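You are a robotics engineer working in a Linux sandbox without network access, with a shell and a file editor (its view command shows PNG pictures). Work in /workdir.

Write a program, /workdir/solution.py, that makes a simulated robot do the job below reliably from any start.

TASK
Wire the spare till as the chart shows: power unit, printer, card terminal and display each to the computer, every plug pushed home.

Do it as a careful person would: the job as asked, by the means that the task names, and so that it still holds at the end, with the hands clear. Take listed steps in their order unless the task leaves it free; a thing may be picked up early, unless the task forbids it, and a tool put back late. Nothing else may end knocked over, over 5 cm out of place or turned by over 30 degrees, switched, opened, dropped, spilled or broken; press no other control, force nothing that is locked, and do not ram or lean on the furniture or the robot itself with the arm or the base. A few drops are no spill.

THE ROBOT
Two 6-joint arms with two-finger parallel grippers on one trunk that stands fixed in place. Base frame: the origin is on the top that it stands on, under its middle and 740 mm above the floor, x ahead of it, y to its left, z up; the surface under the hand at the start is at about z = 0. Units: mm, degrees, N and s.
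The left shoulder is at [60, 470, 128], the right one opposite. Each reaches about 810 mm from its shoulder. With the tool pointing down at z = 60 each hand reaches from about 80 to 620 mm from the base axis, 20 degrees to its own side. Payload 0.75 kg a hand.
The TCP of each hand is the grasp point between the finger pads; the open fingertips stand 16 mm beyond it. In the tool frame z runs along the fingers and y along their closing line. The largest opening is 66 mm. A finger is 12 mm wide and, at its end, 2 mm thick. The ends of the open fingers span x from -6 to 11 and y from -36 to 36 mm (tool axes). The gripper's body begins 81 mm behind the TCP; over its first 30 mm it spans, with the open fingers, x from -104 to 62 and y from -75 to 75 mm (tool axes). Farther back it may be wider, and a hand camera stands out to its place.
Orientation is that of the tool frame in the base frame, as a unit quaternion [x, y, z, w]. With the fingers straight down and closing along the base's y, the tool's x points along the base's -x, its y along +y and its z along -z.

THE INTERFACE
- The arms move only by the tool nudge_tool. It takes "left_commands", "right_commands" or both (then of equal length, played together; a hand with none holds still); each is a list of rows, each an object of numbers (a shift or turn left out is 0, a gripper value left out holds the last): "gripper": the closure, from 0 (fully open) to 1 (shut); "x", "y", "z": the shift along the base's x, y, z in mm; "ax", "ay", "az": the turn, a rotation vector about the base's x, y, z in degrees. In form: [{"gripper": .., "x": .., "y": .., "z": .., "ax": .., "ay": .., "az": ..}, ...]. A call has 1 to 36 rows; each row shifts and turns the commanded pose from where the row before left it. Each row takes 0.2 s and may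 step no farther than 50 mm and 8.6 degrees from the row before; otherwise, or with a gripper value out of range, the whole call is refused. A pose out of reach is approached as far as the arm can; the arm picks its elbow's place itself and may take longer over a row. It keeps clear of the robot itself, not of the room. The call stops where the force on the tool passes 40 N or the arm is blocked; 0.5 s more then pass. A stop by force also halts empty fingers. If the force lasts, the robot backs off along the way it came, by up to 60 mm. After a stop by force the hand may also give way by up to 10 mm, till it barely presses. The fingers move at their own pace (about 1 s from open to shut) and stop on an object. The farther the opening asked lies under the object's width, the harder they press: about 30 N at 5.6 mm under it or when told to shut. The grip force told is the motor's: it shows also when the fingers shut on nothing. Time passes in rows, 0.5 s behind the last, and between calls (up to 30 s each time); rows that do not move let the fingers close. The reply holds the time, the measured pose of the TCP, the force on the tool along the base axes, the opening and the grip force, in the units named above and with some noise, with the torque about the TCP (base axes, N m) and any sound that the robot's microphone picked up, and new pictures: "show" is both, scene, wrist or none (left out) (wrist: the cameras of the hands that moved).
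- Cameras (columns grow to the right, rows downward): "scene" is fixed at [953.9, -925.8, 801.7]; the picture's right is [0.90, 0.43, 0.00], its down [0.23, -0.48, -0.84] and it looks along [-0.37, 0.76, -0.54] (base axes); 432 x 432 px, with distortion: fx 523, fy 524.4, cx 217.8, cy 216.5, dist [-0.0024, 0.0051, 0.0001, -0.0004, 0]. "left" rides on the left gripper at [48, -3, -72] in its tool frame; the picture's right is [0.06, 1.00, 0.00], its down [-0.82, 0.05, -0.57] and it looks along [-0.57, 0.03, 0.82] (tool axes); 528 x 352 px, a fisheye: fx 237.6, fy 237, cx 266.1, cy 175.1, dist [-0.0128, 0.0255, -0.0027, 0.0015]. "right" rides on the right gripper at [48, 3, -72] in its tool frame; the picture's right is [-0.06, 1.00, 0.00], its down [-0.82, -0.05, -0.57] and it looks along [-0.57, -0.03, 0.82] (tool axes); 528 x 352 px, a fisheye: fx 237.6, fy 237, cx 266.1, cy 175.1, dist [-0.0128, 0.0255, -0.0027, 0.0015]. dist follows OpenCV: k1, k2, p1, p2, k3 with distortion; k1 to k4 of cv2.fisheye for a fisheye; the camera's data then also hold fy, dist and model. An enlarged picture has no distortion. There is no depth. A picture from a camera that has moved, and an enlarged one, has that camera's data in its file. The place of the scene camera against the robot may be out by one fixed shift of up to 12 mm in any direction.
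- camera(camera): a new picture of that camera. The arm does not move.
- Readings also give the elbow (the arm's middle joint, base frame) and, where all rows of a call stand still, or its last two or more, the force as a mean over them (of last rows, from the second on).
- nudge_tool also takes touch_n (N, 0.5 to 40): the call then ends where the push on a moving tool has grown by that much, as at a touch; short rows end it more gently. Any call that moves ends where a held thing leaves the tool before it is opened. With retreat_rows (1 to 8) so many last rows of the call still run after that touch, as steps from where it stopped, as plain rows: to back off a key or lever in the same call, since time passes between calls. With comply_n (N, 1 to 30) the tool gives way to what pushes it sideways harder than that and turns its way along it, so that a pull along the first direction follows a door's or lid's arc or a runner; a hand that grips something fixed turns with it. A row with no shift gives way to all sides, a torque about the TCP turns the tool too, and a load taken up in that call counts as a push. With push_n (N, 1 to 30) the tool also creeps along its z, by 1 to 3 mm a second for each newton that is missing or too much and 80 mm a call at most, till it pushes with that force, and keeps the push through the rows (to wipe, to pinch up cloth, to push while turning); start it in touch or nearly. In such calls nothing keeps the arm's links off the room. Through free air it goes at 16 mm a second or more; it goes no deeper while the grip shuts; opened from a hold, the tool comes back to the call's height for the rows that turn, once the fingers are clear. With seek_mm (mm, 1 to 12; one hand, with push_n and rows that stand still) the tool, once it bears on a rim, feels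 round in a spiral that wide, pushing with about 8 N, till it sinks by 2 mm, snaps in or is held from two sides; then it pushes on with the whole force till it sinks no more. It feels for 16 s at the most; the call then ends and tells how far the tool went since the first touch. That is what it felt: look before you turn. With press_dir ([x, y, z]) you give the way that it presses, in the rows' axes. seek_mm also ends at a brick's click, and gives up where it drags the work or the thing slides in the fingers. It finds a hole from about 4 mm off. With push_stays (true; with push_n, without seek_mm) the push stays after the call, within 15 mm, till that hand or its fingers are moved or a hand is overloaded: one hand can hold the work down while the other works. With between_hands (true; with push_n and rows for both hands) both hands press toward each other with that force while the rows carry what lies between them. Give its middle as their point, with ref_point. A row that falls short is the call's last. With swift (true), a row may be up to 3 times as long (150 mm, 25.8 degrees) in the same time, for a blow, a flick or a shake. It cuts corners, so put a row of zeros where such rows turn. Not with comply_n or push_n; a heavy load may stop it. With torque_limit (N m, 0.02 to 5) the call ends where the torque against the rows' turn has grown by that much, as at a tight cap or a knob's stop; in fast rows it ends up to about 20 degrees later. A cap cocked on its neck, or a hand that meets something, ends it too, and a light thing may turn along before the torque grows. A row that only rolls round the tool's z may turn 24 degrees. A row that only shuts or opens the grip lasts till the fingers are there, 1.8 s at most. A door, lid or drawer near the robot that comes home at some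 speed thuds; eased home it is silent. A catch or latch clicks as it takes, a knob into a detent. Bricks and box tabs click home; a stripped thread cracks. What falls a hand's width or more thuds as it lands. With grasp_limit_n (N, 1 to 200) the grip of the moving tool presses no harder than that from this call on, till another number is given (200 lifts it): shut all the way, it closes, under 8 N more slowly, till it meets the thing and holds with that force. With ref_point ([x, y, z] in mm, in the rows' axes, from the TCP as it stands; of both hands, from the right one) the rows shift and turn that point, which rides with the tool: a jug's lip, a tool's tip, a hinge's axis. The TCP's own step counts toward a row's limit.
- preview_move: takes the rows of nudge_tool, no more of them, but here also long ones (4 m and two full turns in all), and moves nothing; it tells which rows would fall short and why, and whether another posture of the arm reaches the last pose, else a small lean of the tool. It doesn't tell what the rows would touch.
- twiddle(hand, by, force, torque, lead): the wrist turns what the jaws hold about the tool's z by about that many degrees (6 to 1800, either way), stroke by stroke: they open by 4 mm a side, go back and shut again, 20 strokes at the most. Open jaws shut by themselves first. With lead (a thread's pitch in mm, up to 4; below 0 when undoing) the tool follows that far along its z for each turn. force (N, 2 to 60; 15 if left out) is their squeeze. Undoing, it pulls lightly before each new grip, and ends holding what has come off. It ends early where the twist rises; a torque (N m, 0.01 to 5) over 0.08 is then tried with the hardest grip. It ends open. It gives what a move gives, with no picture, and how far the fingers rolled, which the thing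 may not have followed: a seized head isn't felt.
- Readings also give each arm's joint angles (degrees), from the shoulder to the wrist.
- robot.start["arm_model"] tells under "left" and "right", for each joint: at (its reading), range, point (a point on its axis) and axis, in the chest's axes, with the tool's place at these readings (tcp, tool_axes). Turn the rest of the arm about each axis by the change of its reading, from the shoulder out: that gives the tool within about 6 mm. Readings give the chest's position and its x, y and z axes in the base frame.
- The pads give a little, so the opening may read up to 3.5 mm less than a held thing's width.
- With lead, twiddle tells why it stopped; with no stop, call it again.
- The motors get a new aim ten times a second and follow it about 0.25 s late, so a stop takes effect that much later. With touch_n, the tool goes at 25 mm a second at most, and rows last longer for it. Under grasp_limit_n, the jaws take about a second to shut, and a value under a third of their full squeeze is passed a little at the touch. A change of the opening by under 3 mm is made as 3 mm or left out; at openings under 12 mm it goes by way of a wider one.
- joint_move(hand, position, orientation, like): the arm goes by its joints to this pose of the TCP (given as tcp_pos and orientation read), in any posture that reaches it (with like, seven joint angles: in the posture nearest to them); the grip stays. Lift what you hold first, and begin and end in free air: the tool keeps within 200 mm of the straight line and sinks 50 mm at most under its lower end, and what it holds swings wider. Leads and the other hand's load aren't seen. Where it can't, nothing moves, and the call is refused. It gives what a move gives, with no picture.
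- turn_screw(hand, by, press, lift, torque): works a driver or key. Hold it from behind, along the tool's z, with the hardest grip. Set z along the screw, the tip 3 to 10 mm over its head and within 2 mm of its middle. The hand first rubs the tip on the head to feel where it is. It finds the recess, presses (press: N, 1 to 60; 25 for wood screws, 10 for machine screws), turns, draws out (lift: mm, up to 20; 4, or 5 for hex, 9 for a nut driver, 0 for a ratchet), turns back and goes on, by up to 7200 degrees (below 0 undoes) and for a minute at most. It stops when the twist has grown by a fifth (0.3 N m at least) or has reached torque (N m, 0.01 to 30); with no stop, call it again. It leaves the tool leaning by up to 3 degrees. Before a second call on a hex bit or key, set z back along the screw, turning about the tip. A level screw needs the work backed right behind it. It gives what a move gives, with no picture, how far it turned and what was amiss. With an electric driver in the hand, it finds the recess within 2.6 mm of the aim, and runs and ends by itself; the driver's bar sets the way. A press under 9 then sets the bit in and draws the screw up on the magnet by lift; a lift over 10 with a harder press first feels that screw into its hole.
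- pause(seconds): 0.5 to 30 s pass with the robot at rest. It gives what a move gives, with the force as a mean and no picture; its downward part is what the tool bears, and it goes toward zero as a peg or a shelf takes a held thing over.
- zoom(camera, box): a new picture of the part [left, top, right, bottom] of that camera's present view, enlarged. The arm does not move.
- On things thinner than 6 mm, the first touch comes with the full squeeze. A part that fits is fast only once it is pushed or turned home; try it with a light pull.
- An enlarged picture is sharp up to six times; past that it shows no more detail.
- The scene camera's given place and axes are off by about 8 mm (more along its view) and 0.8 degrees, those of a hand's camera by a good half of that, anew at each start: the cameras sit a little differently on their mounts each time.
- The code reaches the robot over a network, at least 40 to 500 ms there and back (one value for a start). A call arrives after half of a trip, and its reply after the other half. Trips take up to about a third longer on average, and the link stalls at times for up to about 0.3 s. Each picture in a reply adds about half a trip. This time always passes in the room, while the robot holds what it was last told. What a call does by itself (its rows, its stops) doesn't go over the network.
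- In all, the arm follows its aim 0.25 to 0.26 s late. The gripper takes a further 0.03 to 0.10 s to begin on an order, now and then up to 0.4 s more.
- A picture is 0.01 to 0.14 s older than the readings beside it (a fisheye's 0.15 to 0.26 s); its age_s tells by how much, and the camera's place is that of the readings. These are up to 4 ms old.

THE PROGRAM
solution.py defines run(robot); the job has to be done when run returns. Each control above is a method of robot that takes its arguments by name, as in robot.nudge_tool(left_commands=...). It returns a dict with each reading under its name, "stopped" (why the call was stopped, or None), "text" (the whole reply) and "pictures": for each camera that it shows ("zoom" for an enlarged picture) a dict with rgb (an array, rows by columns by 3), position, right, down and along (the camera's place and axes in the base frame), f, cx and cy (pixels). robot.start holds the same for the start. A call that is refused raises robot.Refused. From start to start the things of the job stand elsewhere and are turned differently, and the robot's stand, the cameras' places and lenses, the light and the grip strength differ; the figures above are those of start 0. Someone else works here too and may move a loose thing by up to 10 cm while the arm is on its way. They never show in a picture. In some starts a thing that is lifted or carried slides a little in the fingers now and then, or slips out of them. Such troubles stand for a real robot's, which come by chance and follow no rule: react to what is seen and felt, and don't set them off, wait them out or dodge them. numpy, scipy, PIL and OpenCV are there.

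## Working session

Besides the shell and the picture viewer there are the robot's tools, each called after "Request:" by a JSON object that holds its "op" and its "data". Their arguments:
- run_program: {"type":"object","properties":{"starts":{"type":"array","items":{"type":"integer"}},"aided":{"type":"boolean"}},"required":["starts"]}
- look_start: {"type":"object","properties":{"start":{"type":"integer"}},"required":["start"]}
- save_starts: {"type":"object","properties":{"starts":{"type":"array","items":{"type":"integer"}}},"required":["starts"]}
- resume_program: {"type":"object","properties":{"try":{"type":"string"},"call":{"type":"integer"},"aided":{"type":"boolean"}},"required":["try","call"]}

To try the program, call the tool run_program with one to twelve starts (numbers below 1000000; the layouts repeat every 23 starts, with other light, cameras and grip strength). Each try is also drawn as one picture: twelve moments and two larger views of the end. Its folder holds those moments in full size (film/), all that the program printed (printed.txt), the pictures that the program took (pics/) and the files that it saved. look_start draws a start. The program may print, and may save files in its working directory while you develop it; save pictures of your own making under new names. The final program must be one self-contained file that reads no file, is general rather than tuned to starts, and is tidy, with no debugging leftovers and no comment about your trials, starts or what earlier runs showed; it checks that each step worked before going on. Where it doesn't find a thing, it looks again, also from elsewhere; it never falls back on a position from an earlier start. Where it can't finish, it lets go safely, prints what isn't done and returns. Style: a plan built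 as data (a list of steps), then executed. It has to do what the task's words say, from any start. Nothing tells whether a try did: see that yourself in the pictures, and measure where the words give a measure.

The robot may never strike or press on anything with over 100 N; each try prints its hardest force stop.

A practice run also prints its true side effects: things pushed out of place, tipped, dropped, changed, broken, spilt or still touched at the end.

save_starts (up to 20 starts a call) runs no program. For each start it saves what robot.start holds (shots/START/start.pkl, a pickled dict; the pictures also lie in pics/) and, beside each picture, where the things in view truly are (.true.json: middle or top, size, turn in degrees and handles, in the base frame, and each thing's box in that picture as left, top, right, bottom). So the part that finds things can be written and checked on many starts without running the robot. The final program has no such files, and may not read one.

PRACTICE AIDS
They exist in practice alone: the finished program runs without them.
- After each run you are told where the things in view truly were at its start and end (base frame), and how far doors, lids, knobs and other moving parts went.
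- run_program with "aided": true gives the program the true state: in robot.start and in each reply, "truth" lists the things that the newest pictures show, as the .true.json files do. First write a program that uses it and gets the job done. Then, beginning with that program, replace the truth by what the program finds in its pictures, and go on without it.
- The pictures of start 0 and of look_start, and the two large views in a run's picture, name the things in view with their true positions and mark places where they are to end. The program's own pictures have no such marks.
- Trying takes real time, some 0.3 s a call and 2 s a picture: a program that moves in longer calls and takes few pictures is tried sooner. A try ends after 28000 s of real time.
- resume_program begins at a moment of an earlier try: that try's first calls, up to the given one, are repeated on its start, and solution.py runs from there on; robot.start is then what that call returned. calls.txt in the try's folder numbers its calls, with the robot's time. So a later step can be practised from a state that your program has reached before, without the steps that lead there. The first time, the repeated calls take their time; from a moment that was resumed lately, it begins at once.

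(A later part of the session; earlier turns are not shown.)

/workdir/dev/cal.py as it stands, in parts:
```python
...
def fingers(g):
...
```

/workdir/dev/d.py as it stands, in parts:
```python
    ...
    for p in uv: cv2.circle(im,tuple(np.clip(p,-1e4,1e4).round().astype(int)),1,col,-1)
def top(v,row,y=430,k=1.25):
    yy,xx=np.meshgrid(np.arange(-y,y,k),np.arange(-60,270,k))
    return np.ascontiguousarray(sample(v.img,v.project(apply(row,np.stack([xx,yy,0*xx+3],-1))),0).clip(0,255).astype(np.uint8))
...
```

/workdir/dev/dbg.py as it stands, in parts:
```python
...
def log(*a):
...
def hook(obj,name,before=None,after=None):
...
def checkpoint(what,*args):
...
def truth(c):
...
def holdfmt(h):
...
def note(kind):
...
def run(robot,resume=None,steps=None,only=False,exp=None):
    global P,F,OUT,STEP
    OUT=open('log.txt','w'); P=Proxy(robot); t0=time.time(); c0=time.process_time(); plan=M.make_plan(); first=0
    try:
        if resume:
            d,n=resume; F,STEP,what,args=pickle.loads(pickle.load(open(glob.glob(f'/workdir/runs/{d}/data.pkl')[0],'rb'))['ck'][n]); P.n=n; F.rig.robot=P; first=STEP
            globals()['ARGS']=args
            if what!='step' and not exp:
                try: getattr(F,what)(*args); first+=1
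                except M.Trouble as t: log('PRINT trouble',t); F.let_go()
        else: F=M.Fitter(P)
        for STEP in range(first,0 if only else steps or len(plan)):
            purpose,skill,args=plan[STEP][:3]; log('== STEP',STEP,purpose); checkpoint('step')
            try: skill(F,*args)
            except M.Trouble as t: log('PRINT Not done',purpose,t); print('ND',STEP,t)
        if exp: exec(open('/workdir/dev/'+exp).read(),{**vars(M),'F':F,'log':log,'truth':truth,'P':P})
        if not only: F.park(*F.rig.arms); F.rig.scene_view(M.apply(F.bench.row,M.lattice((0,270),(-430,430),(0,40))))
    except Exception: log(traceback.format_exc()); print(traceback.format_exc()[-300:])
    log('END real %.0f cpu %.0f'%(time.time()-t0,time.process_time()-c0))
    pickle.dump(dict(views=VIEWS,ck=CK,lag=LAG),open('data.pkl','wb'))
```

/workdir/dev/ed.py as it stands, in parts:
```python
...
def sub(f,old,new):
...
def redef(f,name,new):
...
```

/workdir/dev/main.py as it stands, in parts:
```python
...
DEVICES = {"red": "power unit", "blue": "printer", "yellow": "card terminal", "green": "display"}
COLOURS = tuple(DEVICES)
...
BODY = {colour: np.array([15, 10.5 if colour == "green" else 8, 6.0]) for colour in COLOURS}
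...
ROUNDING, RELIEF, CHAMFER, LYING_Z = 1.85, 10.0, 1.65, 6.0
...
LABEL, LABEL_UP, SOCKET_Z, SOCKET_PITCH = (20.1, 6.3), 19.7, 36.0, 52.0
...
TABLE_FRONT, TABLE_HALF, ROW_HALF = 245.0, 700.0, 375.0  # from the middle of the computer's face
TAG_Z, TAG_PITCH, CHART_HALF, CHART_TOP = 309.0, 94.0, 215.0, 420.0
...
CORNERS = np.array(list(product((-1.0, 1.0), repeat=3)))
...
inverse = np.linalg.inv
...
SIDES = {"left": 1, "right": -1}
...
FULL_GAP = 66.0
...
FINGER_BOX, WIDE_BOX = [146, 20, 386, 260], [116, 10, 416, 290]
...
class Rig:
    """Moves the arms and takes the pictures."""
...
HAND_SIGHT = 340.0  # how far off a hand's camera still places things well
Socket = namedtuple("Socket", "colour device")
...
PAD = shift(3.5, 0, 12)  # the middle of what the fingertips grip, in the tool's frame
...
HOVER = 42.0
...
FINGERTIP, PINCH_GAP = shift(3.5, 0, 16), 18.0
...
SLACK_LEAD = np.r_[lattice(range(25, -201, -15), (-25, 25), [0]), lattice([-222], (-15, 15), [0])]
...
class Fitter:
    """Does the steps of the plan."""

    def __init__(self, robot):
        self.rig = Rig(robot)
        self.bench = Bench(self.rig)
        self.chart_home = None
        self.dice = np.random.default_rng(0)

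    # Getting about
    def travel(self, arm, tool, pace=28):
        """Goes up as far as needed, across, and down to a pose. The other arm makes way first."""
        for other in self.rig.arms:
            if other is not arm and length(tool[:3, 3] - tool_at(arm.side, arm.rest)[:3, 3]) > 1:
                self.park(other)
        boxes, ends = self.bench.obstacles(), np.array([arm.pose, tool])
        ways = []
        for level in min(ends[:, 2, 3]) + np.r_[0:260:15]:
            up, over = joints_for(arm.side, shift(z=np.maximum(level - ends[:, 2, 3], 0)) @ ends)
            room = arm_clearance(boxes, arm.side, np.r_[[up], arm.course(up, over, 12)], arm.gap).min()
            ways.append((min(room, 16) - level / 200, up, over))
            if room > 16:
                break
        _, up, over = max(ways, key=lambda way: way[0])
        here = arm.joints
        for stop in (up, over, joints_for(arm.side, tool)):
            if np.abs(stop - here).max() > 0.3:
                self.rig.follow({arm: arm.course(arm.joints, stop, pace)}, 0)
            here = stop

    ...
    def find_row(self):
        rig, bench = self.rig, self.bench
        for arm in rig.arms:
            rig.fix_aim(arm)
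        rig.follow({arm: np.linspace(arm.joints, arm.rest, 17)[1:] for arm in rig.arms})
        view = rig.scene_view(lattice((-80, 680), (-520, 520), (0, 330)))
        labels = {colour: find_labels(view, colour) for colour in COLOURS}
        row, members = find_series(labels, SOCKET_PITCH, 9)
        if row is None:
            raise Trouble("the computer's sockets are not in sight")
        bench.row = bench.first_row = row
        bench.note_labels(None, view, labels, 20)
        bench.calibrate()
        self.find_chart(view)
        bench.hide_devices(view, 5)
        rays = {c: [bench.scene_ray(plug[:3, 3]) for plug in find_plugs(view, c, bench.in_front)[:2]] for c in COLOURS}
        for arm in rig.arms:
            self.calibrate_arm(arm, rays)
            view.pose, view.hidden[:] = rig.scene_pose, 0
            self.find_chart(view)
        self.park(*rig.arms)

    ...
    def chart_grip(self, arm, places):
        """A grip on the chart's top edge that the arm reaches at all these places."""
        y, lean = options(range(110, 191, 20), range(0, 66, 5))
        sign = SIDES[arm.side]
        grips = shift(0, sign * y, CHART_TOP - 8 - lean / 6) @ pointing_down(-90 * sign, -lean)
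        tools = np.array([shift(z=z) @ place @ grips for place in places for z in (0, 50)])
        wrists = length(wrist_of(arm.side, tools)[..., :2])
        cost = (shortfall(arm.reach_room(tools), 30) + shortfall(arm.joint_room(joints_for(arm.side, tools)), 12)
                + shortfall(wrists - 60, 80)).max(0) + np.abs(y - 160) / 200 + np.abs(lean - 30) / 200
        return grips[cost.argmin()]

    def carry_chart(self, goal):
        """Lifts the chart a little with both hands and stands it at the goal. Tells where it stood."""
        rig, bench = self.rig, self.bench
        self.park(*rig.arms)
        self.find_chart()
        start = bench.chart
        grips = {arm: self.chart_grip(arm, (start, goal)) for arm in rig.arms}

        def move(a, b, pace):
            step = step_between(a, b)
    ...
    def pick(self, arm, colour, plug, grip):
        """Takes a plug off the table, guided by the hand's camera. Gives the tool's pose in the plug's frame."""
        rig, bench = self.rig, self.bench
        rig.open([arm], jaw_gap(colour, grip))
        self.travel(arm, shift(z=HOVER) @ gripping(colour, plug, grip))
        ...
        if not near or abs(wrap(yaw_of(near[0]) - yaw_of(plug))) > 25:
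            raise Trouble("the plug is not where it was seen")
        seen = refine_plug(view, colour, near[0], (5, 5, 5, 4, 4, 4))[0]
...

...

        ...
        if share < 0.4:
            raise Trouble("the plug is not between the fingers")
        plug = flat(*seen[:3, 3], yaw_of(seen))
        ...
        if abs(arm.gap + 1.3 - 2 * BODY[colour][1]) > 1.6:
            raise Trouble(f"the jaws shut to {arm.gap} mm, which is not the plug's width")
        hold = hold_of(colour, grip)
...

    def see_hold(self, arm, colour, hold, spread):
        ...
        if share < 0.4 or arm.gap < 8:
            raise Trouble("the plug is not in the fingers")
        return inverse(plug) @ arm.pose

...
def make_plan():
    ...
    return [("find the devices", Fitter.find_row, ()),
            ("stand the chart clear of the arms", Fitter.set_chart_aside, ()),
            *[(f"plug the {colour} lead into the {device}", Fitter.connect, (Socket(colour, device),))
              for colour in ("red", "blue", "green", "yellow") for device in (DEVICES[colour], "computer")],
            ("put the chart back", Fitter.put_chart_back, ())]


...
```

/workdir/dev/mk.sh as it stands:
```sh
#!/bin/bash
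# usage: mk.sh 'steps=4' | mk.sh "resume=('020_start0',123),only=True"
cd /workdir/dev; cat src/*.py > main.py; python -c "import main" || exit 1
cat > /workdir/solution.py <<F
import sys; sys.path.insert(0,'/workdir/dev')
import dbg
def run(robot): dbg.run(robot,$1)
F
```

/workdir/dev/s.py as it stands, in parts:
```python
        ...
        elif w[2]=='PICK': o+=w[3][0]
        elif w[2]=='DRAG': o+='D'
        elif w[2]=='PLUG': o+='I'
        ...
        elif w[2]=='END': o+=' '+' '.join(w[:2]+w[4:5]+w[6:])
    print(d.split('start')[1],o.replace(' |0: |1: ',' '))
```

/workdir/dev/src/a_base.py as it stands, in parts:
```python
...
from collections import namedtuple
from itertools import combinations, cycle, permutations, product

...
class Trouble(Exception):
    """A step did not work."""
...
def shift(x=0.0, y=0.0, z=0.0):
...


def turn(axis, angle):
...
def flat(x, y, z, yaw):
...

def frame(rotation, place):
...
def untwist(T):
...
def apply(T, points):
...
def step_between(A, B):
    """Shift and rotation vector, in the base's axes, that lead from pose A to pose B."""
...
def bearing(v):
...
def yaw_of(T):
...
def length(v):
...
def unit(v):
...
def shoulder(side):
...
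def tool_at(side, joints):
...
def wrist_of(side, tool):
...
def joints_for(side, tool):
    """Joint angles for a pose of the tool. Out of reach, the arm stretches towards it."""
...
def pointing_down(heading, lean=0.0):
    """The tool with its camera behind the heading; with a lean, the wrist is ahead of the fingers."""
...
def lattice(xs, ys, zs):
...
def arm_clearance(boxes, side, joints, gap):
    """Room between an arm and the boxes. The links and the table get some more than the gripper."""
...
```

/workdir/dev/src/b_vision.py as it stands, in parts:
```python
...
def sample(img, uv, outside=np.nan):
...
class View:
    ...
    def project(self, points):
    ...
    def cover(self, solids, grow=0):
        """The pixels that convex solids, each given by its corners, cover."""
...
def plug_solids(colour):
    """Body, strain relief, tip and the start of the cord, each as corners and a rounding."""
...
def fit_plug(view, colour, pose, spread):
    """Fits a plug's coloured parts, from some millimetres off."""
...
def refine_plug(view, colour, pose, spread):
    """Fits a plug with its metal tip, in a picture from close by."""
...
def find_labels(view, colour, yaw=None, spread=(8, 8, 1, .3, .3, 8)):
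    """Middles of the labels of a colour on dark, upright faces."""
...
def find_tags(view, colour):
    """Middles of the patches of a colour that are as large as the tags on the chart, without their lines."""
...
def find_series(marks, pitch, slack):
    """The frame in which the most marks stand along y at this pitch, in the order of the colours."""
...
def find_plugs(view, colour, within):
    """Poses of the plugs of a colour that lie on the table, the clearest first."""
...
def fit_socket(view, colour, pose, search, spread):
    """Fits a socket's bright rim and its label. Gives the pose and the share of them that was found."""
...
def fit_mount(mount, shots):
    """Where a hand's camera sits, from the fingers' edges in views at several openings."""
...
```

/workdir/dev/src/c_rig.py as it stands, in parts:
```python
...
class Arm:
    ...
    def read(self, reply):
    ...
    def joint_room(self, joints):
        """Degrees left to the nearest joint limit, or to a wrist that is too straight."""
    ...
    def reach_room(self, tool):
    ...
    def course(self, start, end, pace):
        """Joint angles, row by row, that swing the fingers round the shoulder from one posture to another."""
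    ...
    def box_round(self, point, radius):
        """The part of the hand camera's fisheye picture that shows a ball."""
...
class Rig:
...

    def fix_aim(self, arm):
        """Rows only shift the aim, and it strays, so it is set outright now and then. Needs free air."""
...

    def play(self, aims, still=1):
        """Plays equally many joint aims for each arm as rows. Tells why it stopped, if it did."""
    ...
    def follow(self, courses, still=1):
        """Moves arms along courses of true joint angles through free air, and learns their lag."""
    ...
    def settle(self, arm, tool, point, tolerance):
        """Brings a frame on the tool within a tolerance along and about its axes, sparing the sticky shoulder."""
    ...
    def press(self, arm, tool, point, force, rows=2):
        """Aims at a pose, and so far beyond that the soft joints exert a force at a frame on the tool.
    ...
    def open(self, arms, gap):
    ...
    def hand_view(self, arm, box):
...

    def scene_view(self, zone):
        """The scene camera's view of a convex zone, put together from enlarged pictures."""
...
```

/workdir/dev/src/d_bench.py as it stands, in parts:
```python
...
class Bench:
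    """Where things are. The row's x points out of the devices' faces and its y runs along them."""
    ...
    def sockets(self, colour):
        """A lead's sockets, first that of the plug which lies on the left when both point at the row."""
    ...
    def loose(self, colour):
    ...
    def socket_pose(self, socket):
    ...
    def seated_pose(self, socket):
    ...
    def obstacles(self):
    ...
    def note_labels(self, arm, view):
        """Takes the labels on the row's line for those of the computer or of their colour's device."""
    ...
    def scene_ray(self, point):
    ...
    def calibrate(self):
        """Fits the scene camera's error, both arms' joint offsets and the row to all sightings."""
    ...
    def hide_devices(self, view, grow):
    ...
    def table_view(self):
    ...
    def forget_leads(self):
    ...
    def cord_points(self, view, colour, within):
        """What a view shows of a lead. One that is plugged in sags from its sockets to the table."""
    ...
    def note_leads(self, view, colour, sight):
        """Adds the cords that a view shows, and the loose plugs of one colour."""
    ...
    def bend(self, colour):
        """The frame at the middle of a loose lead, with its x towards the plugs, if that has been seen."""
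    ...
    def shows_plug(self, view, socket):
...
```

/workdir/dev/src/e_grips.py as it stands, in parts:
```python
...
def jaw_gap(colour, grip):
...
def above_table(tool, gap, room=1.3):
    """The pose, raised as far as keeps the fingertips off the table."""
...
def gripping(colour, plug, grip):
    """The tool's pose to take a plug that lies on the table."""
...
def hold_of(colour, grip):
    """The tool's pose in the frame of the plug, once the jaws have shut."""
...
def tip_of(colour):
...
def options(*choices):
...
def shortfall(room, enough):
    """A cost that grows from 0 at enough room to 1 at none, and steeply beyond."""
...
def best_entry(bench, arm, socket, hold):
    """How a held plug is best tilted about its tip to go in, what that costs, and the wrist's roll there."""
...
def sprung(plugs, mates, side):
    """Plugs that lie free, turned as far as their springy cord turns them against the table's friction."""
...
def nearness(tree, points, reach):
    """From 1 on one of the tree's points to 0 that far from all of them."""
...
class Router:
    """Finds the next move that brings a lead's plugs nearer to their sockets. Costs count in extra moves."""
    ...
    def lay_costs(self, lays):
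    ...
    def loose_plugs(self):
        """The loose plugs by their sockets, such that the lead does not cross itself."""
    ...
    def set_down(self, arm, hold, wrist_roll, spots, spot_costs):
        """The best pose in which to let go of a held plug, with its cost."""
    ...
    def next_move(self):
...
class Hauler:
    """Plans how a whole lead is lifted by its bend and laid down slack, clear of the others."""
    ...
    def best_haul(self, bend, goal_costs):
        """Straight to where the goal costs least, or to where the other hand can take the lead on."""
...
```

View /workdir/v/a.png

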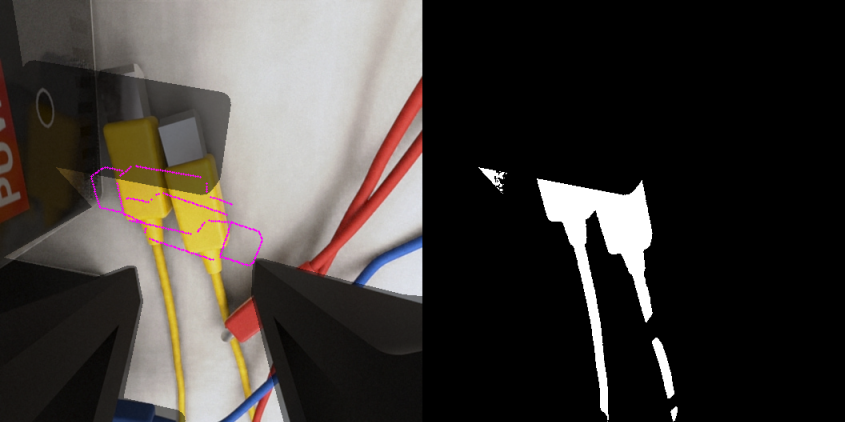

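```bash
cd /workdir/dev; cat > src/f_job.py <<'E'
# -------------------------------------------------------------------------------------------- skills

CHART_ASIDE = flat(122, 0, 0, 0)  # between the shoulders, where it leaves both arms the most room
CARRY_Z = 82.0  # a held plug passes over those that are plugged in
FIRM_PUSH = 30.0  # N


class Insertion:
    """Guides a held plug into its socket."""

    def __init__(self, bench, arm, socket, hold):
        self.rig, self.bench, self.arm, self.socket, self.colour = bench.rig, bench, arm, socket, socket.colour
        self.hold, self.pose = hold, bench.socket_pose(socket)
        self.tilt = best_entry(bench, arm, socket, hold)[1]

    @property
    def tip(self):
        return inverse(self.hold) @ tip_of(self.colour)

    @property
    def place(self):
        """Where the tip is, in the socket's frame."""
        return (inverse(self.pose) @ self.arm.pose @ self.tip)[:3, 3]

    def tool(self, depth, y=0.0, z=0.0, pitch=0.0):
        """The tool's pose for a place of the tip, pitched further where the arm would fall short."""
        tools = self.pose @ shift(depth, y, z) @ turn(Y, pitch + np.arange(0, 15, 0.25)) @ self.tilt @ inverse(self.tip)
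        return tools[np.minimum(self.arm.reach_room(tools), 1.5).argmax()]

    def see_socket(self, search, spread):
        arm = self.arm
        view = self.rig.hand_view(arm, arm.box_round(apply(self.pose, [0, 0, 10]), 26 + search))
        view.hidden |= view.cover([apply(arm.pose @ inverse(self.hold), corners) for corners in
                                   (CORNERS * BODY[self.colour], plug_solids(self.colour)[2][0])], 5)
        pose, share = fit_socket(view, self.colour, self.pose, search, np.repeat([spread, spread / 30], 3))
        if share > 0.45:
            self.pose = pose
            self.bench.note(arm, view, apply(pose, [0, 0, LABEL_UP]), self.socket)
        return share > 0.45

    def sight(self):
        """Comes nearer in steps, looking at the plug and the socket. Tells whether the socket was made out."""
        seen = 0
        for depth in (-23, -16, -10):
            self.rig.glide(self.arm, self.tool(depth), 5)
            if depth < -15:
                self.hold = see_hold(self.rig, self.arm, self.colour, self.hold, (3, .5, 2, .5, 6, .5))
            seen += self.see_socket(*((12, 8), (4, 3), (3, 2))[seen])
        return seen > 1

    def line_up(self, offset):
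        for depth in (-6, -3, -1, -9, -6, -3, -1, -9, -5, -2):
            self.rig.glide(self.arm, self.tool(depth, *offset), 5)
            DBG("near", self.place)
            if self.place[0] > -4.5 and np.abs(self.place[1:] - offset).max() < 0.6:
                return

    def enter(self, offset):
        """Feels for the opening with a light push. Tells whether the tip went in."""
        self.line_up(offset)
        self.drag = self.arm.force
        for force in (0, 3, 6, 9):
            stopped = self.rig.press(self.arm, self.tool(3, *offset), self.tip, force * self.pose[:3, X], 2 if force else 5)
            DBG("enter", force, self.place)
            if stopped or self.place[0] > 3:
                break
        return self.place[0] > 2.2

    def push_home(self, pitch):
        """Pushes ever harder, keeping the plug level and at last rocking it. Tells whether it snapped home."""
        rig, arm, inward = self.rig, self.arm, self.pose[:3, X]
        force, trim, level, rocking = 8.0, np.zeros(3), self.place[2], cycle((-2.5, 0, 2.5, 0))
        for _ in range(16):
            depth, y, z = self.place
            if rig.heard("snap") or depth < 1:
                break
            dip = np.clip(2 * (z - level), -5, 5)
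            goal = self.tool(depth + 1.5, y, z, pitch - dip + (next(rocking) if force > 18 else 0))
            stopped = rig.press(arm, goal, self.tip, force * inward + trim)
            DBG("push", force, untwist(inverse(self.pose) @ arm.pose @ self.tip), (self.drag - arm.force) @ self.pose[:3, :3], rig.sounds)
            trim = np.clip(trim + 0.5 * np.clip(force * inward - (self.drag - arm.force), -6, 6), -8, 8)
            if stopped:
                force, trim = 14.0, np.zeros(3)
            elif self.place[0] < depth + 1.2:
                force = min(force + (4 if force < 18 else 2.5), FIRM_PUSH)
        rig.press(arm, arm.pose, self.tip, np.zeros(3))
        return rig.heard("snap")

    def withdraw(self):
        """Draws out a plug that has not snapped. Tells whether it came out under a light pull."""
        for force in (0, 4, 8, 12):
            if self.place[0] > 1:
                self.rig.press(self.arm, self.tool(self.place[0] - 3), self.tip, -force * self.pose[:3, X])
        return self.place[0] < 3

    def run(self):
        """Tells whether the plug is home. If it is not, it is still held, outside the socket if it came out."""
        self.rig.sounds, outside = "", True
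        for y, z, pitch in ((0, 0, 0), (0, 0, -2), (0, 1, 2), (0, -1, -4), (1, 0, 0), (-1, 0, 4)):
            if outside and not self.sight():
                continue
            if (not outside or self.enter((y, z))) and self.push_home(pitch):
                return True
            outside = self.withdraw()
            if outside:
                self.rig.glide(self.arm, self.tool(-20), 4)
                self.rig.fix_aim(self.arm)
        return False


def see_hold(rig, arm, colour, hold, spread):
    """Measures how a plug sits in the fingers. Gives the tool's pose in the plug's frame."""
    view = rig.hand_view(arm, arm.box_round(apply(arm.pose @ inverse(hold), [2, 0, 0]), 30))
    fits = []
    for along, pitch in ((0, 0), (-6, 0), (6, 0), (0, -15), (0, 15)):
        fits.append(refine_plug(view, colour, arm.pose @ inverse(hold) @ shift(along) @ turn(Y, pitch), spread))
        if fits[-1][1] > 0.7:
            break
    plug, share, _ = max(fits, key=lambda fit: fit[1])
    if share < 0.4 or arm.gap < 8:
        raise Trouble("the plug is not in the fingers")
    return inverse(plug) @ arm.pose


class Fitter:
    """Does the steps of the plan."""

    def __init__(self, robot):
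        self.rig = Rig(robot)
        self.bench = Bench(self.rig)
        self.chart_home = None
        self.setbacks, self.dice = 0, np.random.default_rng(0)

    def chance(self, count):
        """Noise for the planners' costs, so that what has failed is tried in another way."""
        return 0.2 * min(self.setbacks, 4) * self.dice.random(count)

    def attempt(self, purpose, skill, arguments, tries):
        """Does a step, and again if it fails. Tells whether it worked."""
        self.setbacks = 0
        for _ in range(tries):
            try:
                skill(self, *arguments)
                return True
            except (Trouble, self.rig.robot.Refused) as trouble:
                print(f"Setback in trying to {purpose}: {trouble}")
                self.setbacks += 1
                self.let_go()
        return False

    # Getting about

    def travel(self, arm, tool, pace=28, floor=0):
        """Goes up as far as needed, across, and down to a pose. The other arm makes way first."""
        for other in self.rig.arms:
            if other is not arm and length(tool[:3, 3] - tool_at(arm.side, arm.rest)[:3, 3]) > 1:
                self.park(other)
        boxes, ends = self.bench.obstacles(), np.array([arm.pose, tool])
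        ways = []
        for level in max(min(ends[:, 2, 3]), floor) + np.r_[0:260:15]:
            up, over = joints_for(arm.side, shift(z=np.maximum(level - ends[:, 2, 3], 0)) @ ends)
            room = arm_clearance(boxes, arm.side, np.r_[[up], arm.course(up, over, 12)], arm.gap).min()
            ways.append((min(room, 16) - level / 200, up, over))
            if room > 16:
                break
        _, up, over = max(ways, key=lambda way: way[0])
        here = arm.joints
        for stop in (up, over, joints_for(arm.side, tool)):
            if np.abs(stop - here).max() > 0.3:
                self.rig.follow({arm: arm.course(arm.joints, stop, pace)}, 0)
            here = stop

    def park(self, *arms):
        for arm in arms or self.rig.arms:
            if np.abs(arm.joints - arm.rest).max() > 12:
                self.travel(arm, tool_at(arm.side, arm.rest), 36, CARRY_Z)
                self.rig.fix_aim(arm)

    def look_at(self, target, arm=None):
        """Takes a hand to a place in front of the row from which it sees a point, and gives its view."""
        arm = arm or min(self.rig.arms, key=lambda arm: length(target - shoulder(arm.side)))
        x, y, z, lean = options((100, 130, 160, 200), range(-600, 601, 20), (105, 135), (0, -15, -30))
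        places = apply(self.bench.row, np.stack([x, y, z], 1))
        sight = target - places
        tools = shift(*places.T) @ pointing_down(bearing(sight), lean)
        joints = joints_for(arm.side, tools)
        cost = (shortfall(arm.reach_room(tools), 15) + shortfall(arm.joint_room(joints) - 4, 8)
                + shortfall(arm_clearance(self.bench.obstacles(), arm.side, joints, FULL_GAP) - 15, 30)
                + np.abs(length(sight[:, :2]) + sight[:, 2] + 3 * lean - 65) / 200 - lean / 150 + self.chance(len(x)))
        if arm.gap < FULL_GAP - 5:
            self.rig.open([arm], FULL_GAP)
        self.travel(arm, tools[cost.argmin()])
        self.rig.play({arm: [arm.aim]})
        return self.rig.hand_view(arm, WIDE_BOX)

    def release(self, arm):
        self.rig.open([arm], arm.gap + 13)
        self.rig.glide(arm, shift(z=HOVER) @ arm.pose)

    def let_go(self):
        """After a setback: lays down whatever a hand holds, and takes the hands away."""
        for arm, _ in product(self.rig.arms, range(3)):
            try:
                if arm.squeeze > 5 and 8 < arm.gap < 26:
                    self.rig.glide(arm, above_table(shift(z=-400) @ arm.pose, arm.gap + 12, 10), 8)
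                    self.release(arm)
                elif arm.squeeze > 5 or arm.pose[2, 3] < HOVER:
                    self.release(arm)
                self.park(arm)
            except Trouble:
                self.rig.open([arm], arm.gap + 13)

    # Finding things

    def wide_views(self):
        """The scene camera's view of the table, then those of both hands as they swing towards its middle."""
        yield self.rig.scene_view(lattice((-80, 680), (-520, 520), (0, 330)))
        for arm in self.rig.arms:
            for waist in (0, -20, -35):
                posture = np.r_[waist * SIDES[arm.side], 12, 70, 0, 98, (waist + 80) * SIDES[arm.side]]
                self.rig.follow({arm: np.linspace(arm.joints, posture, 13)[1:]})
                yield self.rig.hand_view(arm, WIDE_BOX)
            self.rig.follow({arm: np.linspace(arm.joints, arm.rest, 17)[1:]})

    def find_row(self):
        rig, bench = self.rig, self.bench
        for arm in rig.arms:
            rig.fix_aim(arm)
        rig.follow({arm: np.linspace(arm.joints, arm.rest, 17)[1:] for arm in rig.arms})
        scene = None
        for view in self.wide_views():
            scene = scene or view
            row = find_series({colour: find_labels(view, colour) for colour in COLOURS}, SOCKET_PITCH, 9)[0]
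            if row is not None:
                break
        else:
            raise Trouble("the computer's sockets are not in sight")
        bench.row = bench.first_row = row
        bench.note_labels(None, scene)
        self.find_chart(scene)
        bench.hide_devices(scene, 5)
        rays = {c: [bench.scene_ray(plug[:3, 3]) for plug in find_plugs(scene, c, bench.on_table)[:2]] for c in COLOURS}
        for arm in rig.arms:
            self.calibrate_arm(arm, rays)
            scene.pose, scene.hidden[:] = rig.scene_pose, 0
            self.find_chart(scene)

    def calibrate_arm(self, arm, rays):
        """Shows a hand's camera its own fingers, and labels and plugs that the scene camera sees too."""
        rig, bench = self.rig, self.bench
        side = np.sign(bench.local(shoulder(arm.side))[1])
        for target in ([0, 250 * side, 50], [0, 60 * side, 50], [130, 30 * side, 0]):
            view = self.look_at(apply(bench.row, target), arm)
            if target[2] == 0:
                shots = []
                for gap in (13, 36, FULL_GAP):
                    rig.open([arm], gap)
                    shots.append((rig.hand_view(arm, FINGER_BOX), arm.gap))
                arm.mount = fit_mount(arm.mount, shots)
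                view = rig.hand_view(arm, WIDE_BOX)
            bench.note_labels(arm, view)
            view.pose = arm.pose @ arm.mount
            bench.hide_devices(view, 8)
            for colour in COLOURS:
                for plug, ray in product(find_plugs(view, colour, bench.on_table), rays[colour]):
                    if length(np.cross(apply(inverse(rig.scene_pose), plug[:3, 3]), ray)) < 12:
                        bench.note(arm, view, fit_plug(view, colour, plug, (8, 8, 8, 2, 2, 5))[0][:3, 3], ray)
            bench.calibrate()

    def find_devices(self):
        """Looks along the row for the devices whose labels have not been seen yet."""
        bench = self.bench
        for y in (-290, 290, -190, 190):
            if len(bench.along) < 2 * len(COLOURS):
                target = apply(bench.row, [0, y, SOCKET_Z + LABEL_UP])
                arm = min(self.rig.arms, key=lambda arm: length(target - shoulder(arm.side)))
                bench.note_labels(arm, self.look_at(target, arm))
        for colour in COLOURS:
            bench.sockets(colour)

    def find_chart(self, view=None):
        if view is None:
            self.park()
            view = self.rig.scene_view(apply(self.bench.chart, lattice((-140, 140), (-330, 330), (290, 330))))
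        chart, members = find_series({colour: find_tags(view, colour) for colour in COLOURS}, TAG_PITCH, 12)
        if len(members) >= 3:
            self.bench.chart = chart @ shift(-3)

    def find_lead(self, colour, found):
        """Looks with the scene camera, then with the hands, until enough of a lead has been found."""
        bench = self.bench
        self.park()
        bench.calibrate()
        bench.forget_leads()
        bench.note_leads(bench.table_view(), colour, np.inf)
        known = np.r_[bench.cords[colour], bench.laid.get(colour, [apply(bench.row, [120, 0, 0])])]
        targets = apply(bench.row, lattice([120], range(-500, 501, 200), [0]))
        for target in (known.mean(0), *targets[np.argsort(length(targets - known.mean(0)))]):
            if found():
                return
            bench.note_leads(self.look_at(target), colour, HAND_SIGHT)
        if not found():
            raise Trouble("the lead is not wholly in sight")

    # The chart

    def set_chart_aside(self):
        bench = self.bench
        if bench.chart is None:
            return
        self.find_chart()
        middle = apply(bench.row, [25, 0, 0])[0]
        rooms = [[arm_clearance([(chart, np.array([8, CHART_HALF, CHART_TOP]))], side,
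                                joints_for(side, shift(middle, -20 * sign, 50) @ pointing_down(0)), 0)
                  for side, sign in SIDES.items()] for chart in (bench.chart, CHART_ASIDE)]
        if min(rooms[0]) < min(10, *rooms[1]):
            if self.chart_home is None:
                self.chart_home = bench.chart
            self.carry_chart(CHART_ASIDE)

    def put_chart_back(self):
        if self.chart_home is not None:
            self.find_chart()
            self.carry_chart(self.chart_home)

    def chart_grip(self, arm, places):
        """A grip on the chart's top edge that the arm reaches at all these places."""
        y, lean = options(range(110, 191, 20), range(0, 66, 5))
        sign = SIDES[arm.side]
        grips = shift(0, sign * y, CHART_TOP - 8 - lean / 6) @ pointing_down(-90 * sign, -lean)
        tools = np.array([shift(z=z) @ place @ grips for place in places for z in (0, 50)])
        wrists = length(wrist_of(arm.side, tools)[..., :2])
        cost = (shortfall(arm.reach_room(tools), 30) + shortfall(arm.joint_room(joints_for(arm.side, tools)), 12)
                + shortfall(wrists - 60, 80)).max(0) + np.abs(y - 160) / 200 + np.abs(lean - 30) / 200
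        return grips[cost.argmin()]

    def carry_chart(self, goal):
        """Lifts the chart a little with both hands and stands it at the goal."""
        rig, bench, start = self.rig, self.bench, self.bench.chart
        grips = {arm: self.chart_grip(arm, (start, goal)) for arm in rig.arms}

        def swing(postures):
            rig.follow({arm: np.linspace(arm.joints, posture, 15)[1:] for arm, posture in postures.items()})

        def to_height(z, rows):
            rig.follow({arm: joints_for(arm.side, shift(z=np.linspace(0, z + grip[2, 3] - arm.pose[2, 3], rows)) @ arm.pose)
                        for arm, grip in grips.items()})

        def move(a, b, pace):
            step = step_between(a, b)
            t = np.linspace(0, 1, int(max(length(step[:3]), 3 * abs(step[5])) / pace) + 2)[1:]
            places = shift(*np.outer(step[:3], t)) @ a @ turn(Z, step[5] * t)
            rig.follow({arm: joints_for(arm.side, places @ grip) for arm, grip in grips.items()})

        clear, lifted = shift(z=50), shift(z=16)
        rig.open(rig.arms, FULL_GAP)
        above = {arm: joints_for(arm.side, clear @ start @ grip) for arm, grip in grips.items()}
        swing({arm: np.r_[arm.rest[0], joints[1:]] for arm, joints in above.items()})
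        swing(above)
        try:
            move(clear @ start, start, 8)
            rig.open(rig.arms, 0)
            if min(arm.gap for arm in rig.arms) < 0.8:
                raise Trouble("the chart is not between the fingers")
            move(start, lifted @ start, 4)
            move(lifted @ start, lifted @ goal, 10)
            bench.chart = goal
        finally:
            for z, rows in ((0, 6), (50, 6)):
                with suppress(Trouble):
                    to_height(z, rows)
                rig.open(rig.arms, FULL_GAP)
            swing({arm: np.r_[arm.rest[0], arm.joints[1:]] for arm in rig.arms})
            swing({arm: arm.rest for arm in rig.arms})
        self.find_chart()
        if length(apply(bench.chart, [[0, -100, 0], [0, 100, 0]]) - apply(goal, [[0, -100, 0], [0, 100, 0]])).max() > 25:
            raise Trouble("the chart does not stand where it was put")

    # Whole leads

    def pinch_cord(self, colour, pinch):
        """Grips a cord on the table, guided by the hand's camera."""
        rig, bench, arm = self.rig, self.bench, pinch.arm
        rig.open([arm], PINCH_GAP)
        self.travel(arm, pinch.lift[1], floor=CARRY_Z)
        rig.play({arm: [arm.aim]}, 0)
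        view = rig.hand_view(arm, arm.box_round(pinch.spot, 65))
        bench.hide_devices(view, 12)
        seen = bench.cord_points(view, colour, lambda points: length(points - pinch.spot) < 70)
        if len(seen) < 30:
            raise Trouble("the cord is not where it was seen")
        piece = bench.cords[colour][length(bench.cords[colour] - pinch.spot) < 45]
        shifts, tree = lattice(range(-20, 21, 2), range(-20, 21, 2), [0]), cKDTree(seen[:, :2])
        places = piece + shifts[:, None]
        match = np.where(sample(view.hidden, view.project(places), 1), 0.3, nearness(tree, places, 6)).mean(1)
        spot = pinch.spot + shifts[(match - length(shifts) / 400).argmax()]
        DBG("cord", spot - pinch.spot, match.max())
        if match.max() < 0.45:
            raise Trouble("the cord is not where it was seen")
        for depth in (3, 7):
            tool = shift(*(spot - pinch.spot)[:2], -depth) @ above_table(pinch.lift[0], 4, 0)
            rig.glide(arm, shift(z=12 + depth) @ tool)
            rig.glide(arm, tool, 4)
            rig.open([arm], 0)
            DBG("pinched", arm.gap, apply(arm.pose, FINGERTIP[:3, 3]) - spot, arm.force)
            if 1 < arm.gap < 5:
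                return
            rig.open([arm], PINCH_GAP)
        raise Trouble("the fingers did not get the cord alone")

    def haul(self, colour, haul):
        """Lifts a lead by its bend, so that its plugs hang free, and lays it down."""
        rig, arm = self.rig, haul.pinch.arm
        self.pinch_cord(colour, haul.pinch)
        rig.glide(arm, haul.pinch.lift[1:], 18, 2)
        rig.glide(arm, haul.laying[0], 20, 4)
        if arm.gap < 1:
            raise Trouble("the cord has slipped out of the fingers")
        self.bench.laid[colour] = apply(haul.lay, SLACK_LEAD)
        rig.glide(arm, haul.laying[1:], 14)
        self.release(arm)

    def move_lead(self, colour, goal_costs, is_there):
        """Hauls a lead, with one hand or with both in turn, to where a cost is least."""
        bench = self.bench
        for _ in range(4):
            self.find_lead(colour, lambda: bench.bend(colour) is not None)
            if is_there():
                return
            haul = Hauler(bench, colour, self.chance).best_haul(bench.bend(colour), goal_costs)
            self.haul(colour, haul)
            if haul.final:
                return
        raise Trouble("the lead does not get there")

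    def clear_away(self, colour):
        def intrusion(points):
            return np.clip((ROW_HALF - np.abs(self.bench.local(points)[..., 1])) / 40, 0, 4).mean(-1)

        def costs(lays):
            points = apply(lays, SLACK_LEAD)
            return intrusion(points) + 0.4 * (~self.rig.in_scene(points)).mean(1) + length(self.bench.local(points)).mean(1) / 1000

        self.move_lead(colour, costs, lambda: intrusion(self.bench.cords[colour]) < 0.3)

    def lay_out(self, colour):
        self.move_lead(colour, lambda lays: Router(self.bench, colour, self.chance).lay_costs(lays), lambda: False)

    # Plugs

    def pick(self, arm, colour, plug, grip):
        """Takes a plug off the table, guided by the hand's camera. Gives the tool's pose in the plug's frame."""
        rig, bench = self.rig, self.bench
        rig.open([arm], jaw_gap(colour, grip))
        self.travel(arm, shift(z=HOVER) @ gripping(colour, plug, grip), floor=CARRY_Z)
        rig.play({arm: [arm.aim]}, 0)
        view = rig.hand_view(arm, arm.box_round(plug[:3, 3], 65))
        bench.hide_devices(view, 12)
        near = find_plugs(view, colour, lambda points: length(points - plug[:3, 3]) < 35)
        seen = min(near, key=lambda found: length(step_between(plug, found)), default=plug)
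        seen, share, _ = refine_plug(view, colour, seen, (5, 5, 5, 4, 4, 4))
        if share < 0.4 or length(step_between(plug, seen)[[0, 1, 5]]) > 28:
            raise Trouble("the plug is not where it was seen")
        bench.note(arm, view, seen[:3, 3], bench.scene_ray(plug[:3, 3]))

        def target():
            lying = flat(*seen[:2, 3], LYING_Z, yaw_of(seen))
            return shift(z=seen[2, 3] - LYING_Z) @ gripping(colour, lying, grip)

        rig.glide(arm, shift(z=15) @ target())
        view = rig.hand_view(arm, arm.box_round(seen[:3, 3], 36))
        seen, share, _ = refine_plug(view, colour, seen, (4, 4, 4, 3, 3, 3))
        if share < 0.4:
            raise Trouble("the plug is not between the fingers")
        rig.settle(arm, target(), PAD, (1, 1.5, 1, 3, 2, 3))
        rig.open([arm], 0)
        if abs(arm.gap + 1.3 - 2 * BODY[colour][1]) > 1.6:
            raise Trouble(f"the jaws shut to {arm.gap} mm, which is not the plug's width")
        rig.glide(arm, shift(z=HOVER) @ arm.pose)
        return see_hold(rig, arm, colour, hold_of(colour, grip), (5, 1, 4, 1, 8, 1))

    def put_down(self, arm, tool):
        self.travel(arm, shift(z=HOVER) @ tool, 16, CARRY_Z)
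        self.rig.glide(arm, shift(z=1) @ tool, 8)
        self.release(arm)

    def plug_in(self, arm, socket, hold):
        insertion = Insertion(self.bench, arm, socket, hold)
        self.travel(arm, shift(z=15) @ insertion.tool(-24), 16, CARRY_Z)
        if insertion.run():
            self.bench.filled.add(socket)
        if insertion.place[0] > 0:
            self.release(arm)
        if socket not in self.bench.filled:
            raise Trouble("the plug did not snap home")

    def connect(self, colour):
        bench = self.bench
        if self.setbacks > 1 and bench.loose(colour) == 2:
            self.lay_out(colour)
        for _ in range(5):
            if not bench.loose(colour):
                return
            self.find_lead(colour, lambda: len(bench.plugs) == bench.loose(colour))
            router = Router(bench, colour, self.chance)
            arm, socket, plug, grip, spots = router.next_move()
            hold = self.pick(arm, colour, plug, grip)
            if spots is None and best_entry(bench, arm, socket, hold)[0] < 4:
                self.plug_in(arm, socket, hold)
            else:
                self.put_down(arm, router.set_down(arm, hold, arm.joints[5], *spots or router.spots(socket))[1])
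        if bench.loose(colour):
            raise Trouble("a plug does not come to lie so that it can be plugged in")

    def inspect(self):
        """Sees that each plug is still in its socket, with a hand's camera where the scene camera does not show it."""
        bench = self.bench
        self.park()
        scene = bench.table_view()
        for socket in sorted(bench.filled):
            place = bench.seated_pose(socket)[:3, 3]
            if not bench.shows_plug(scene, socket) and not bench.shows_plug(self.look_at(place), socket):
                bench.filled.remove(socket)


# ---------------------------------------------------------------------------------------------- plan

Step = namedtuple("Step", "purpose skill arguments tries")


def make_plan():
    """The leads of one side are cleared away first, so that no lead gets hooked round another."""
    first, later = ("blue", "red"), ("green", "yellow")
    plan = [Step("find the computer", Fitter.find_row, (), 2),
            Step("stand the chart clear of the arms", Fitter.set_chart_aside, (), 3),
            Step("find the other devices", Fitter.find_devices, (), 3)]
    plan += [Step(f"clear the {colour} lead away", Fitter.clear_away, (colour,), 3) for colour in later]
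    for colour in first + later:
        plan += [Step(f"lay the {colour} lead before its sockets", Fitter.lay_out, (colour,), 4),
                 Step(f"connect the {DEVICES[colour]}", Fitter.connect, (colour,), 5)]
    plan += [Step("inspect the plugs", Fitter.inspect, (), 2)]
    plan += [Step(f"finish connecting the {DEVICES[colour]}", Fitter.connect, (colour,), 3) for colour in first + later]
    return plan + [Step("put the chart back", Fitter.put_chart_back, (), 4), Step("clear the hands", Fitter.park, (), 2)]


def run(robot):
    fitter = Fitter(robot)
    for step in make_plan():
        if not fitter.attempt(*step):
            print(f"Not done: {step.purpose}")
            if fitter.bench.row is None:
                break
    for colour in COLOURS:
        if fitter.bench.loose(colour):
            print(f"Not done: the {DEVICES[colour]} is not connected")
E
python - <<'E'
from ed import *
sub('a_base','from itertools','from contextlib import suppress\nfrom itertools')
redef('c_rig','glide','''
    def glide(self, arm, tools, pace=10, still=1):
        """Moves through free air to a pose, or through several."""
        stops = [arm.joints, *joints_for(arm.side, tools).reshape(-1, 6)]
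        self.follow({arm: np.concatenate([arm.course(a, b, pace) for a, b in zip(stops, stops[1:])])}, still)
''')
sub('c_rig','    def fix_aim','''    def heard(self, sound):
        return sound in self.sounds

    def fix_aim''')
sub('c_rig','    def scene_view','''    def in_scene(self, points):
        local = apply(inverse(self.scene_pose), points)
        return (np.abs(local[..., :2]) * self.scene["f"] < local[..., 2:] * (len(self.scene["rgb"]) / 2 - 6)).all(-1)

    def scene_view''')
s=open('dbg.py').read()
s=s.replace('''            purpose,skill,args=plan[STEP][:3]; log('== STEP',STEP,purpose); checkpoint('step')
            try: skill(F,*args)
            except M.Trouble as t: log('PRINT Not done',purpose,t); print('ND',STEP,t)
''','''            log('== STEP',STEP,plan[STEP][0]); checkpoint('step')
            if not F.attempt(*plan[STEP]): log('PRINT Not done')
''').replace("F.rig.scene_view(M.apply(F.bench.row,M.lattice((0,270),(-430,430),(0,40))))","F.bench.table_view()").replace("log('END real %.0f cpu %.0f'%(time.time()-t0,time.process_time()-c0))","log('END real %.0f cpu %.0f filled %d'%(time.time()-t0,time.process_time()-c0,len(F.bench.filled)))")
open('dbg.py','w').write(s)
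s=open('d.py').read().replace("y=430,k=1.25","y=560,k=1.6").replace("np.arange(-60,270,k)","np.arange(-90,290,k)"); open('d.py','w').write(s)
s=open('s.py').read().replace("elif w[2]=='DRAG': o+='D'","elif w[2]=='HAUL': o+=w[3][0].upper()\n        elif w[2]=='LOOK': o+='?'\n        elif w[2]=='withdraw': o+='w'").replace("' |0: |1: ',' '","' |0:?????? |1: |2:',''").replace("print(d.split('start')[1],o","print(d.split('start')[1],re.sub(r' \\|\\d+:(?= )','',o.replace('0:??????','0:'))"); open('s.py','w').write(s)
E
cat > hooks.py <<'E'
xyy=lambda p:np.r_[p[:2,3],M.yaw_of(p)%360].round()
hook(M,'refine_plug',after=lambda r,*a:log('  plugfit',r))
hook(M,'fit_socket',after=lambda r,*a:log('  socketfit',r))
hook(M,'fit_mount',after=lambda r,m,s:log('  mount',M.untwist(M.inverse(m)@r)))
hook(M.Bench,'calibrate',after=lambda r,b:log('  cal',len(b.sightings),b.errors[:18],np.r_[b.row[:2,3],M.yaw_of(b.row)],np.array([y for s,y in b.along.items() if s.device!='computer'])))
hook(M.Bench,'note_leads',after=lambda r,b,v,c,s:log('  survey',c,[xyy(p) for p in b.plugs],[len(x) for x in b.cords.values()]))
hook(M.Fitter,'find_chart',after=lambda r,f,*a:log('  chart',f.bench.chart))
hook(M.Fitter,'find_lead',after=lambda r,f,c,*a:checkpoint('step'))
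hook(M.Fitter,'look_at',before=lambda f,t,*a:log('LOOK',t))
hook(M.Fitter,'pick',before=lambda f,arm,c,p,g:log('PICK',arm,c,xyy(p),np.array(g)))
hook(M.Fitter,'haul',before=lambda f,c,h:log('HAUL',h.pinch.arm,c,h.cost,h.pinch.cost,h.pinch.spot[:2],np.array(h.pinch[3:6]),'to',xyy(h.lay),h.final))
hook(M,'see_hold',after=lambda r,rig,arm,c,*a:log('  hold',holdfmt(r),'gap',arm.gap,truth(c)))
hook(M.Fitter,'put_down',before=lambda f,arm,t:log('PUT',arm,t))
hook(M.Fitter,'plug_in',before=lambda f,arm,s,h:(log('PLUG',arm,s),checkpoint('plug_in',arm,s,h)))
hook(M.Insertion,'withdraw',after=lambda r,i:log('withdraw',r,i.place))
E
cat > plan.py <<'E'
"""offline: plan a whole job with ideal leads"""
from d import *
import u,time,copy
YC=dict(zip(range(23),[0,-50,-50,-100,-50,-50,-50,-50,-50,-50,-50,-50,-50,-50,0,-100,0,-50,-50,-150,-100,-50,-50]))
xyy=lambda p:'%d,%d/%d'%(*p[:2,3],yaw_of(p)%360)
class R: pass
def shape(lay):
    a=np.radians(np.arange(-90,91,3)); P=np.r_[lattice(range(-203,15),(-25,25),[2]),np.c_[-203-25*np.cos(a),25*np.sin(a),0*a+2]]
    return 2*np.unique(((apply(lay,P)[:,None]+lattice((-1.5,0,1.5),(-1.5,0,1.5),[0])).reshape(-1,3)/2).round(),axis=0)
def vee(A,B):
    a,b=apply(A,[-50,0,0]),apply(B,[-50,0,0]); n=unit(np.cross(b-a,[0,0,1])); n*=-np.sign(n@(A[:3,0]+B[:3,0])); m=(a+b)/2+n*np.sqrt(max(185**2-length(b-a)**2/4,0))
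    return np.concatenate([np.linspace(p,q,80) for p,q in ((A[:3,3],a),(a,m),(m,b),(b,B[:3,3]))])*[1,1,0]
def job(i):
    r=R(); r.start=u.start(i); F=Fitter(r); b=F.bench; T=u.truth(i); o=f'{i}:'
    b.row=flat(375 if i in(6,16) else 425,YC[i],0,0) if i!=9 else flat(175,-50,0,180); b.chart=CHART_ASIDE if i!=9 else flat(430,0,0,180)
    for c,y in zip(COLOURS,(-310,-195,180,300)): b.along[Socket(c,DEVICES[c])]=y
    L={}
    for c in COLOURS:
        P=np.array([[*t['centre'][:2],(t['yaw']+90)%360] for t in T if t['name']==c+' plug']).mean(0); L[c]=flat(P[0],P[1],0,P[2]); b.cords[c]=shape(L[c])
    def find(c,found): b.plugs=[L[c]@shift(0,s*25,6) for s in (1,-1)]; assert found()
    def haul(c,h):
        nonlocal o; o+=f' {h.pinch.arm.side[0].upper()}{h.pinch.cost:.1f}/{h.cost:.1f}>{xyy(h.lay)}'; L[c]=h.lay; b.cords[c]=shape(h.lay)
    F.find_lead=find; F.haul=haul
    try:
        for c in ('green','yellow'): F.clear_away(c)
        for c in ('blue','red','green','yellow'):
            o+='\n   '+c[0]; F.lay_out(c); find(c,lambda:1)
            for k in range(5):
                if not b.loose(c): break
                ro=Router(b,c,F.chance); m=ro.next_move(); P=ro.loose_plugs(); mate=ro.mate[m.socket]; s=ro.side[m.socket]; other=P.get(mate,b.seated_pose(mate))
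                o+=' '+m.arm.side[0]+'(%d %d %d %d)'%m.grip[1:]
                if m.spots is None: b.filled.add(m.socket); new=b.seated_pose(m.socket); del P[m.socket]; o+=m.socket.device[:4]
                else:
                    h=hold_of(c,m.grip); t=ro.set_down(m.arm,h,joints_for(m.arm.side,gripping(c,m.plug,m.grip))[5],*m.spots)[1]@inverse(h); new=P[m.socket]=sprung(flat(*t[:2,3],6,yaw_of(t)),other,s); o+=xyy(t)
                if mate in P: other=P[mate]=sprung(other,new,-s)
                b.plugs=list(P.values()); b.cords[c]=vee(new,other)
    except Trouble as t: o+=' TROUBLE '+str(t)
    return o
if __name__=='__main__':
    import multiprocessing as mp; t=time.time()
    for o in mp.Pool(2).imap(job,map(int,sys.argv[1:])): print(o)
    print(time.time()-t)
E
./mk.sh; export OMP_NUM_THREADS=1; python plan.py 0 19
```

```text
0: R0.0/0.5>565,-400/0 R0.0/0.5>580,-420/0
   b L0.0/1.6>550,200/75 R0.2/1.0>505,-160/135 r(0 6 0 0)comp r(0 -6 0 0)prin
   r L0.1/1.8>490,200/105 R0.1/0.8>520,-260/135 r(0 0 0 0)powe r(0 0 0 0)comp
   g R0.2/1.9>505,-180/270 L0.0/0.7>505,260/225 l(0 0 0 0)disp l(0 0 0 0)comp
   y R0.0/2.0>535,-200/270 L0.1/0.8>505,160/240 l(0 8 0 0)comp l(0 0 0 0)card
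19: R0.1/0.5>565,-550/0 R0.1/0.7>580,-570/0
   b L0.1/2.0>460,230/119 R0.2/0.8>505,-190/135 r(0 -6 0 0)prin r(0 0 0 0)comp
   r L0.0/1.5>490,210/90 R0.1/0.8>520,-410/135 r(0 0 0 0)powe r(0 0 0 0)comp
   g R0.2/3.1>490,-50/135 l(180 -25 5 0)503,122/240 l(0 0 0 0)disp r(0 2 0 0)comp
   y R0.0/3.6>505,10/90 r(0 -16 -5 0)comp l(180 -25 -5 0)520,90/156 l(0 6 0 9)card
97.1249430179596
```

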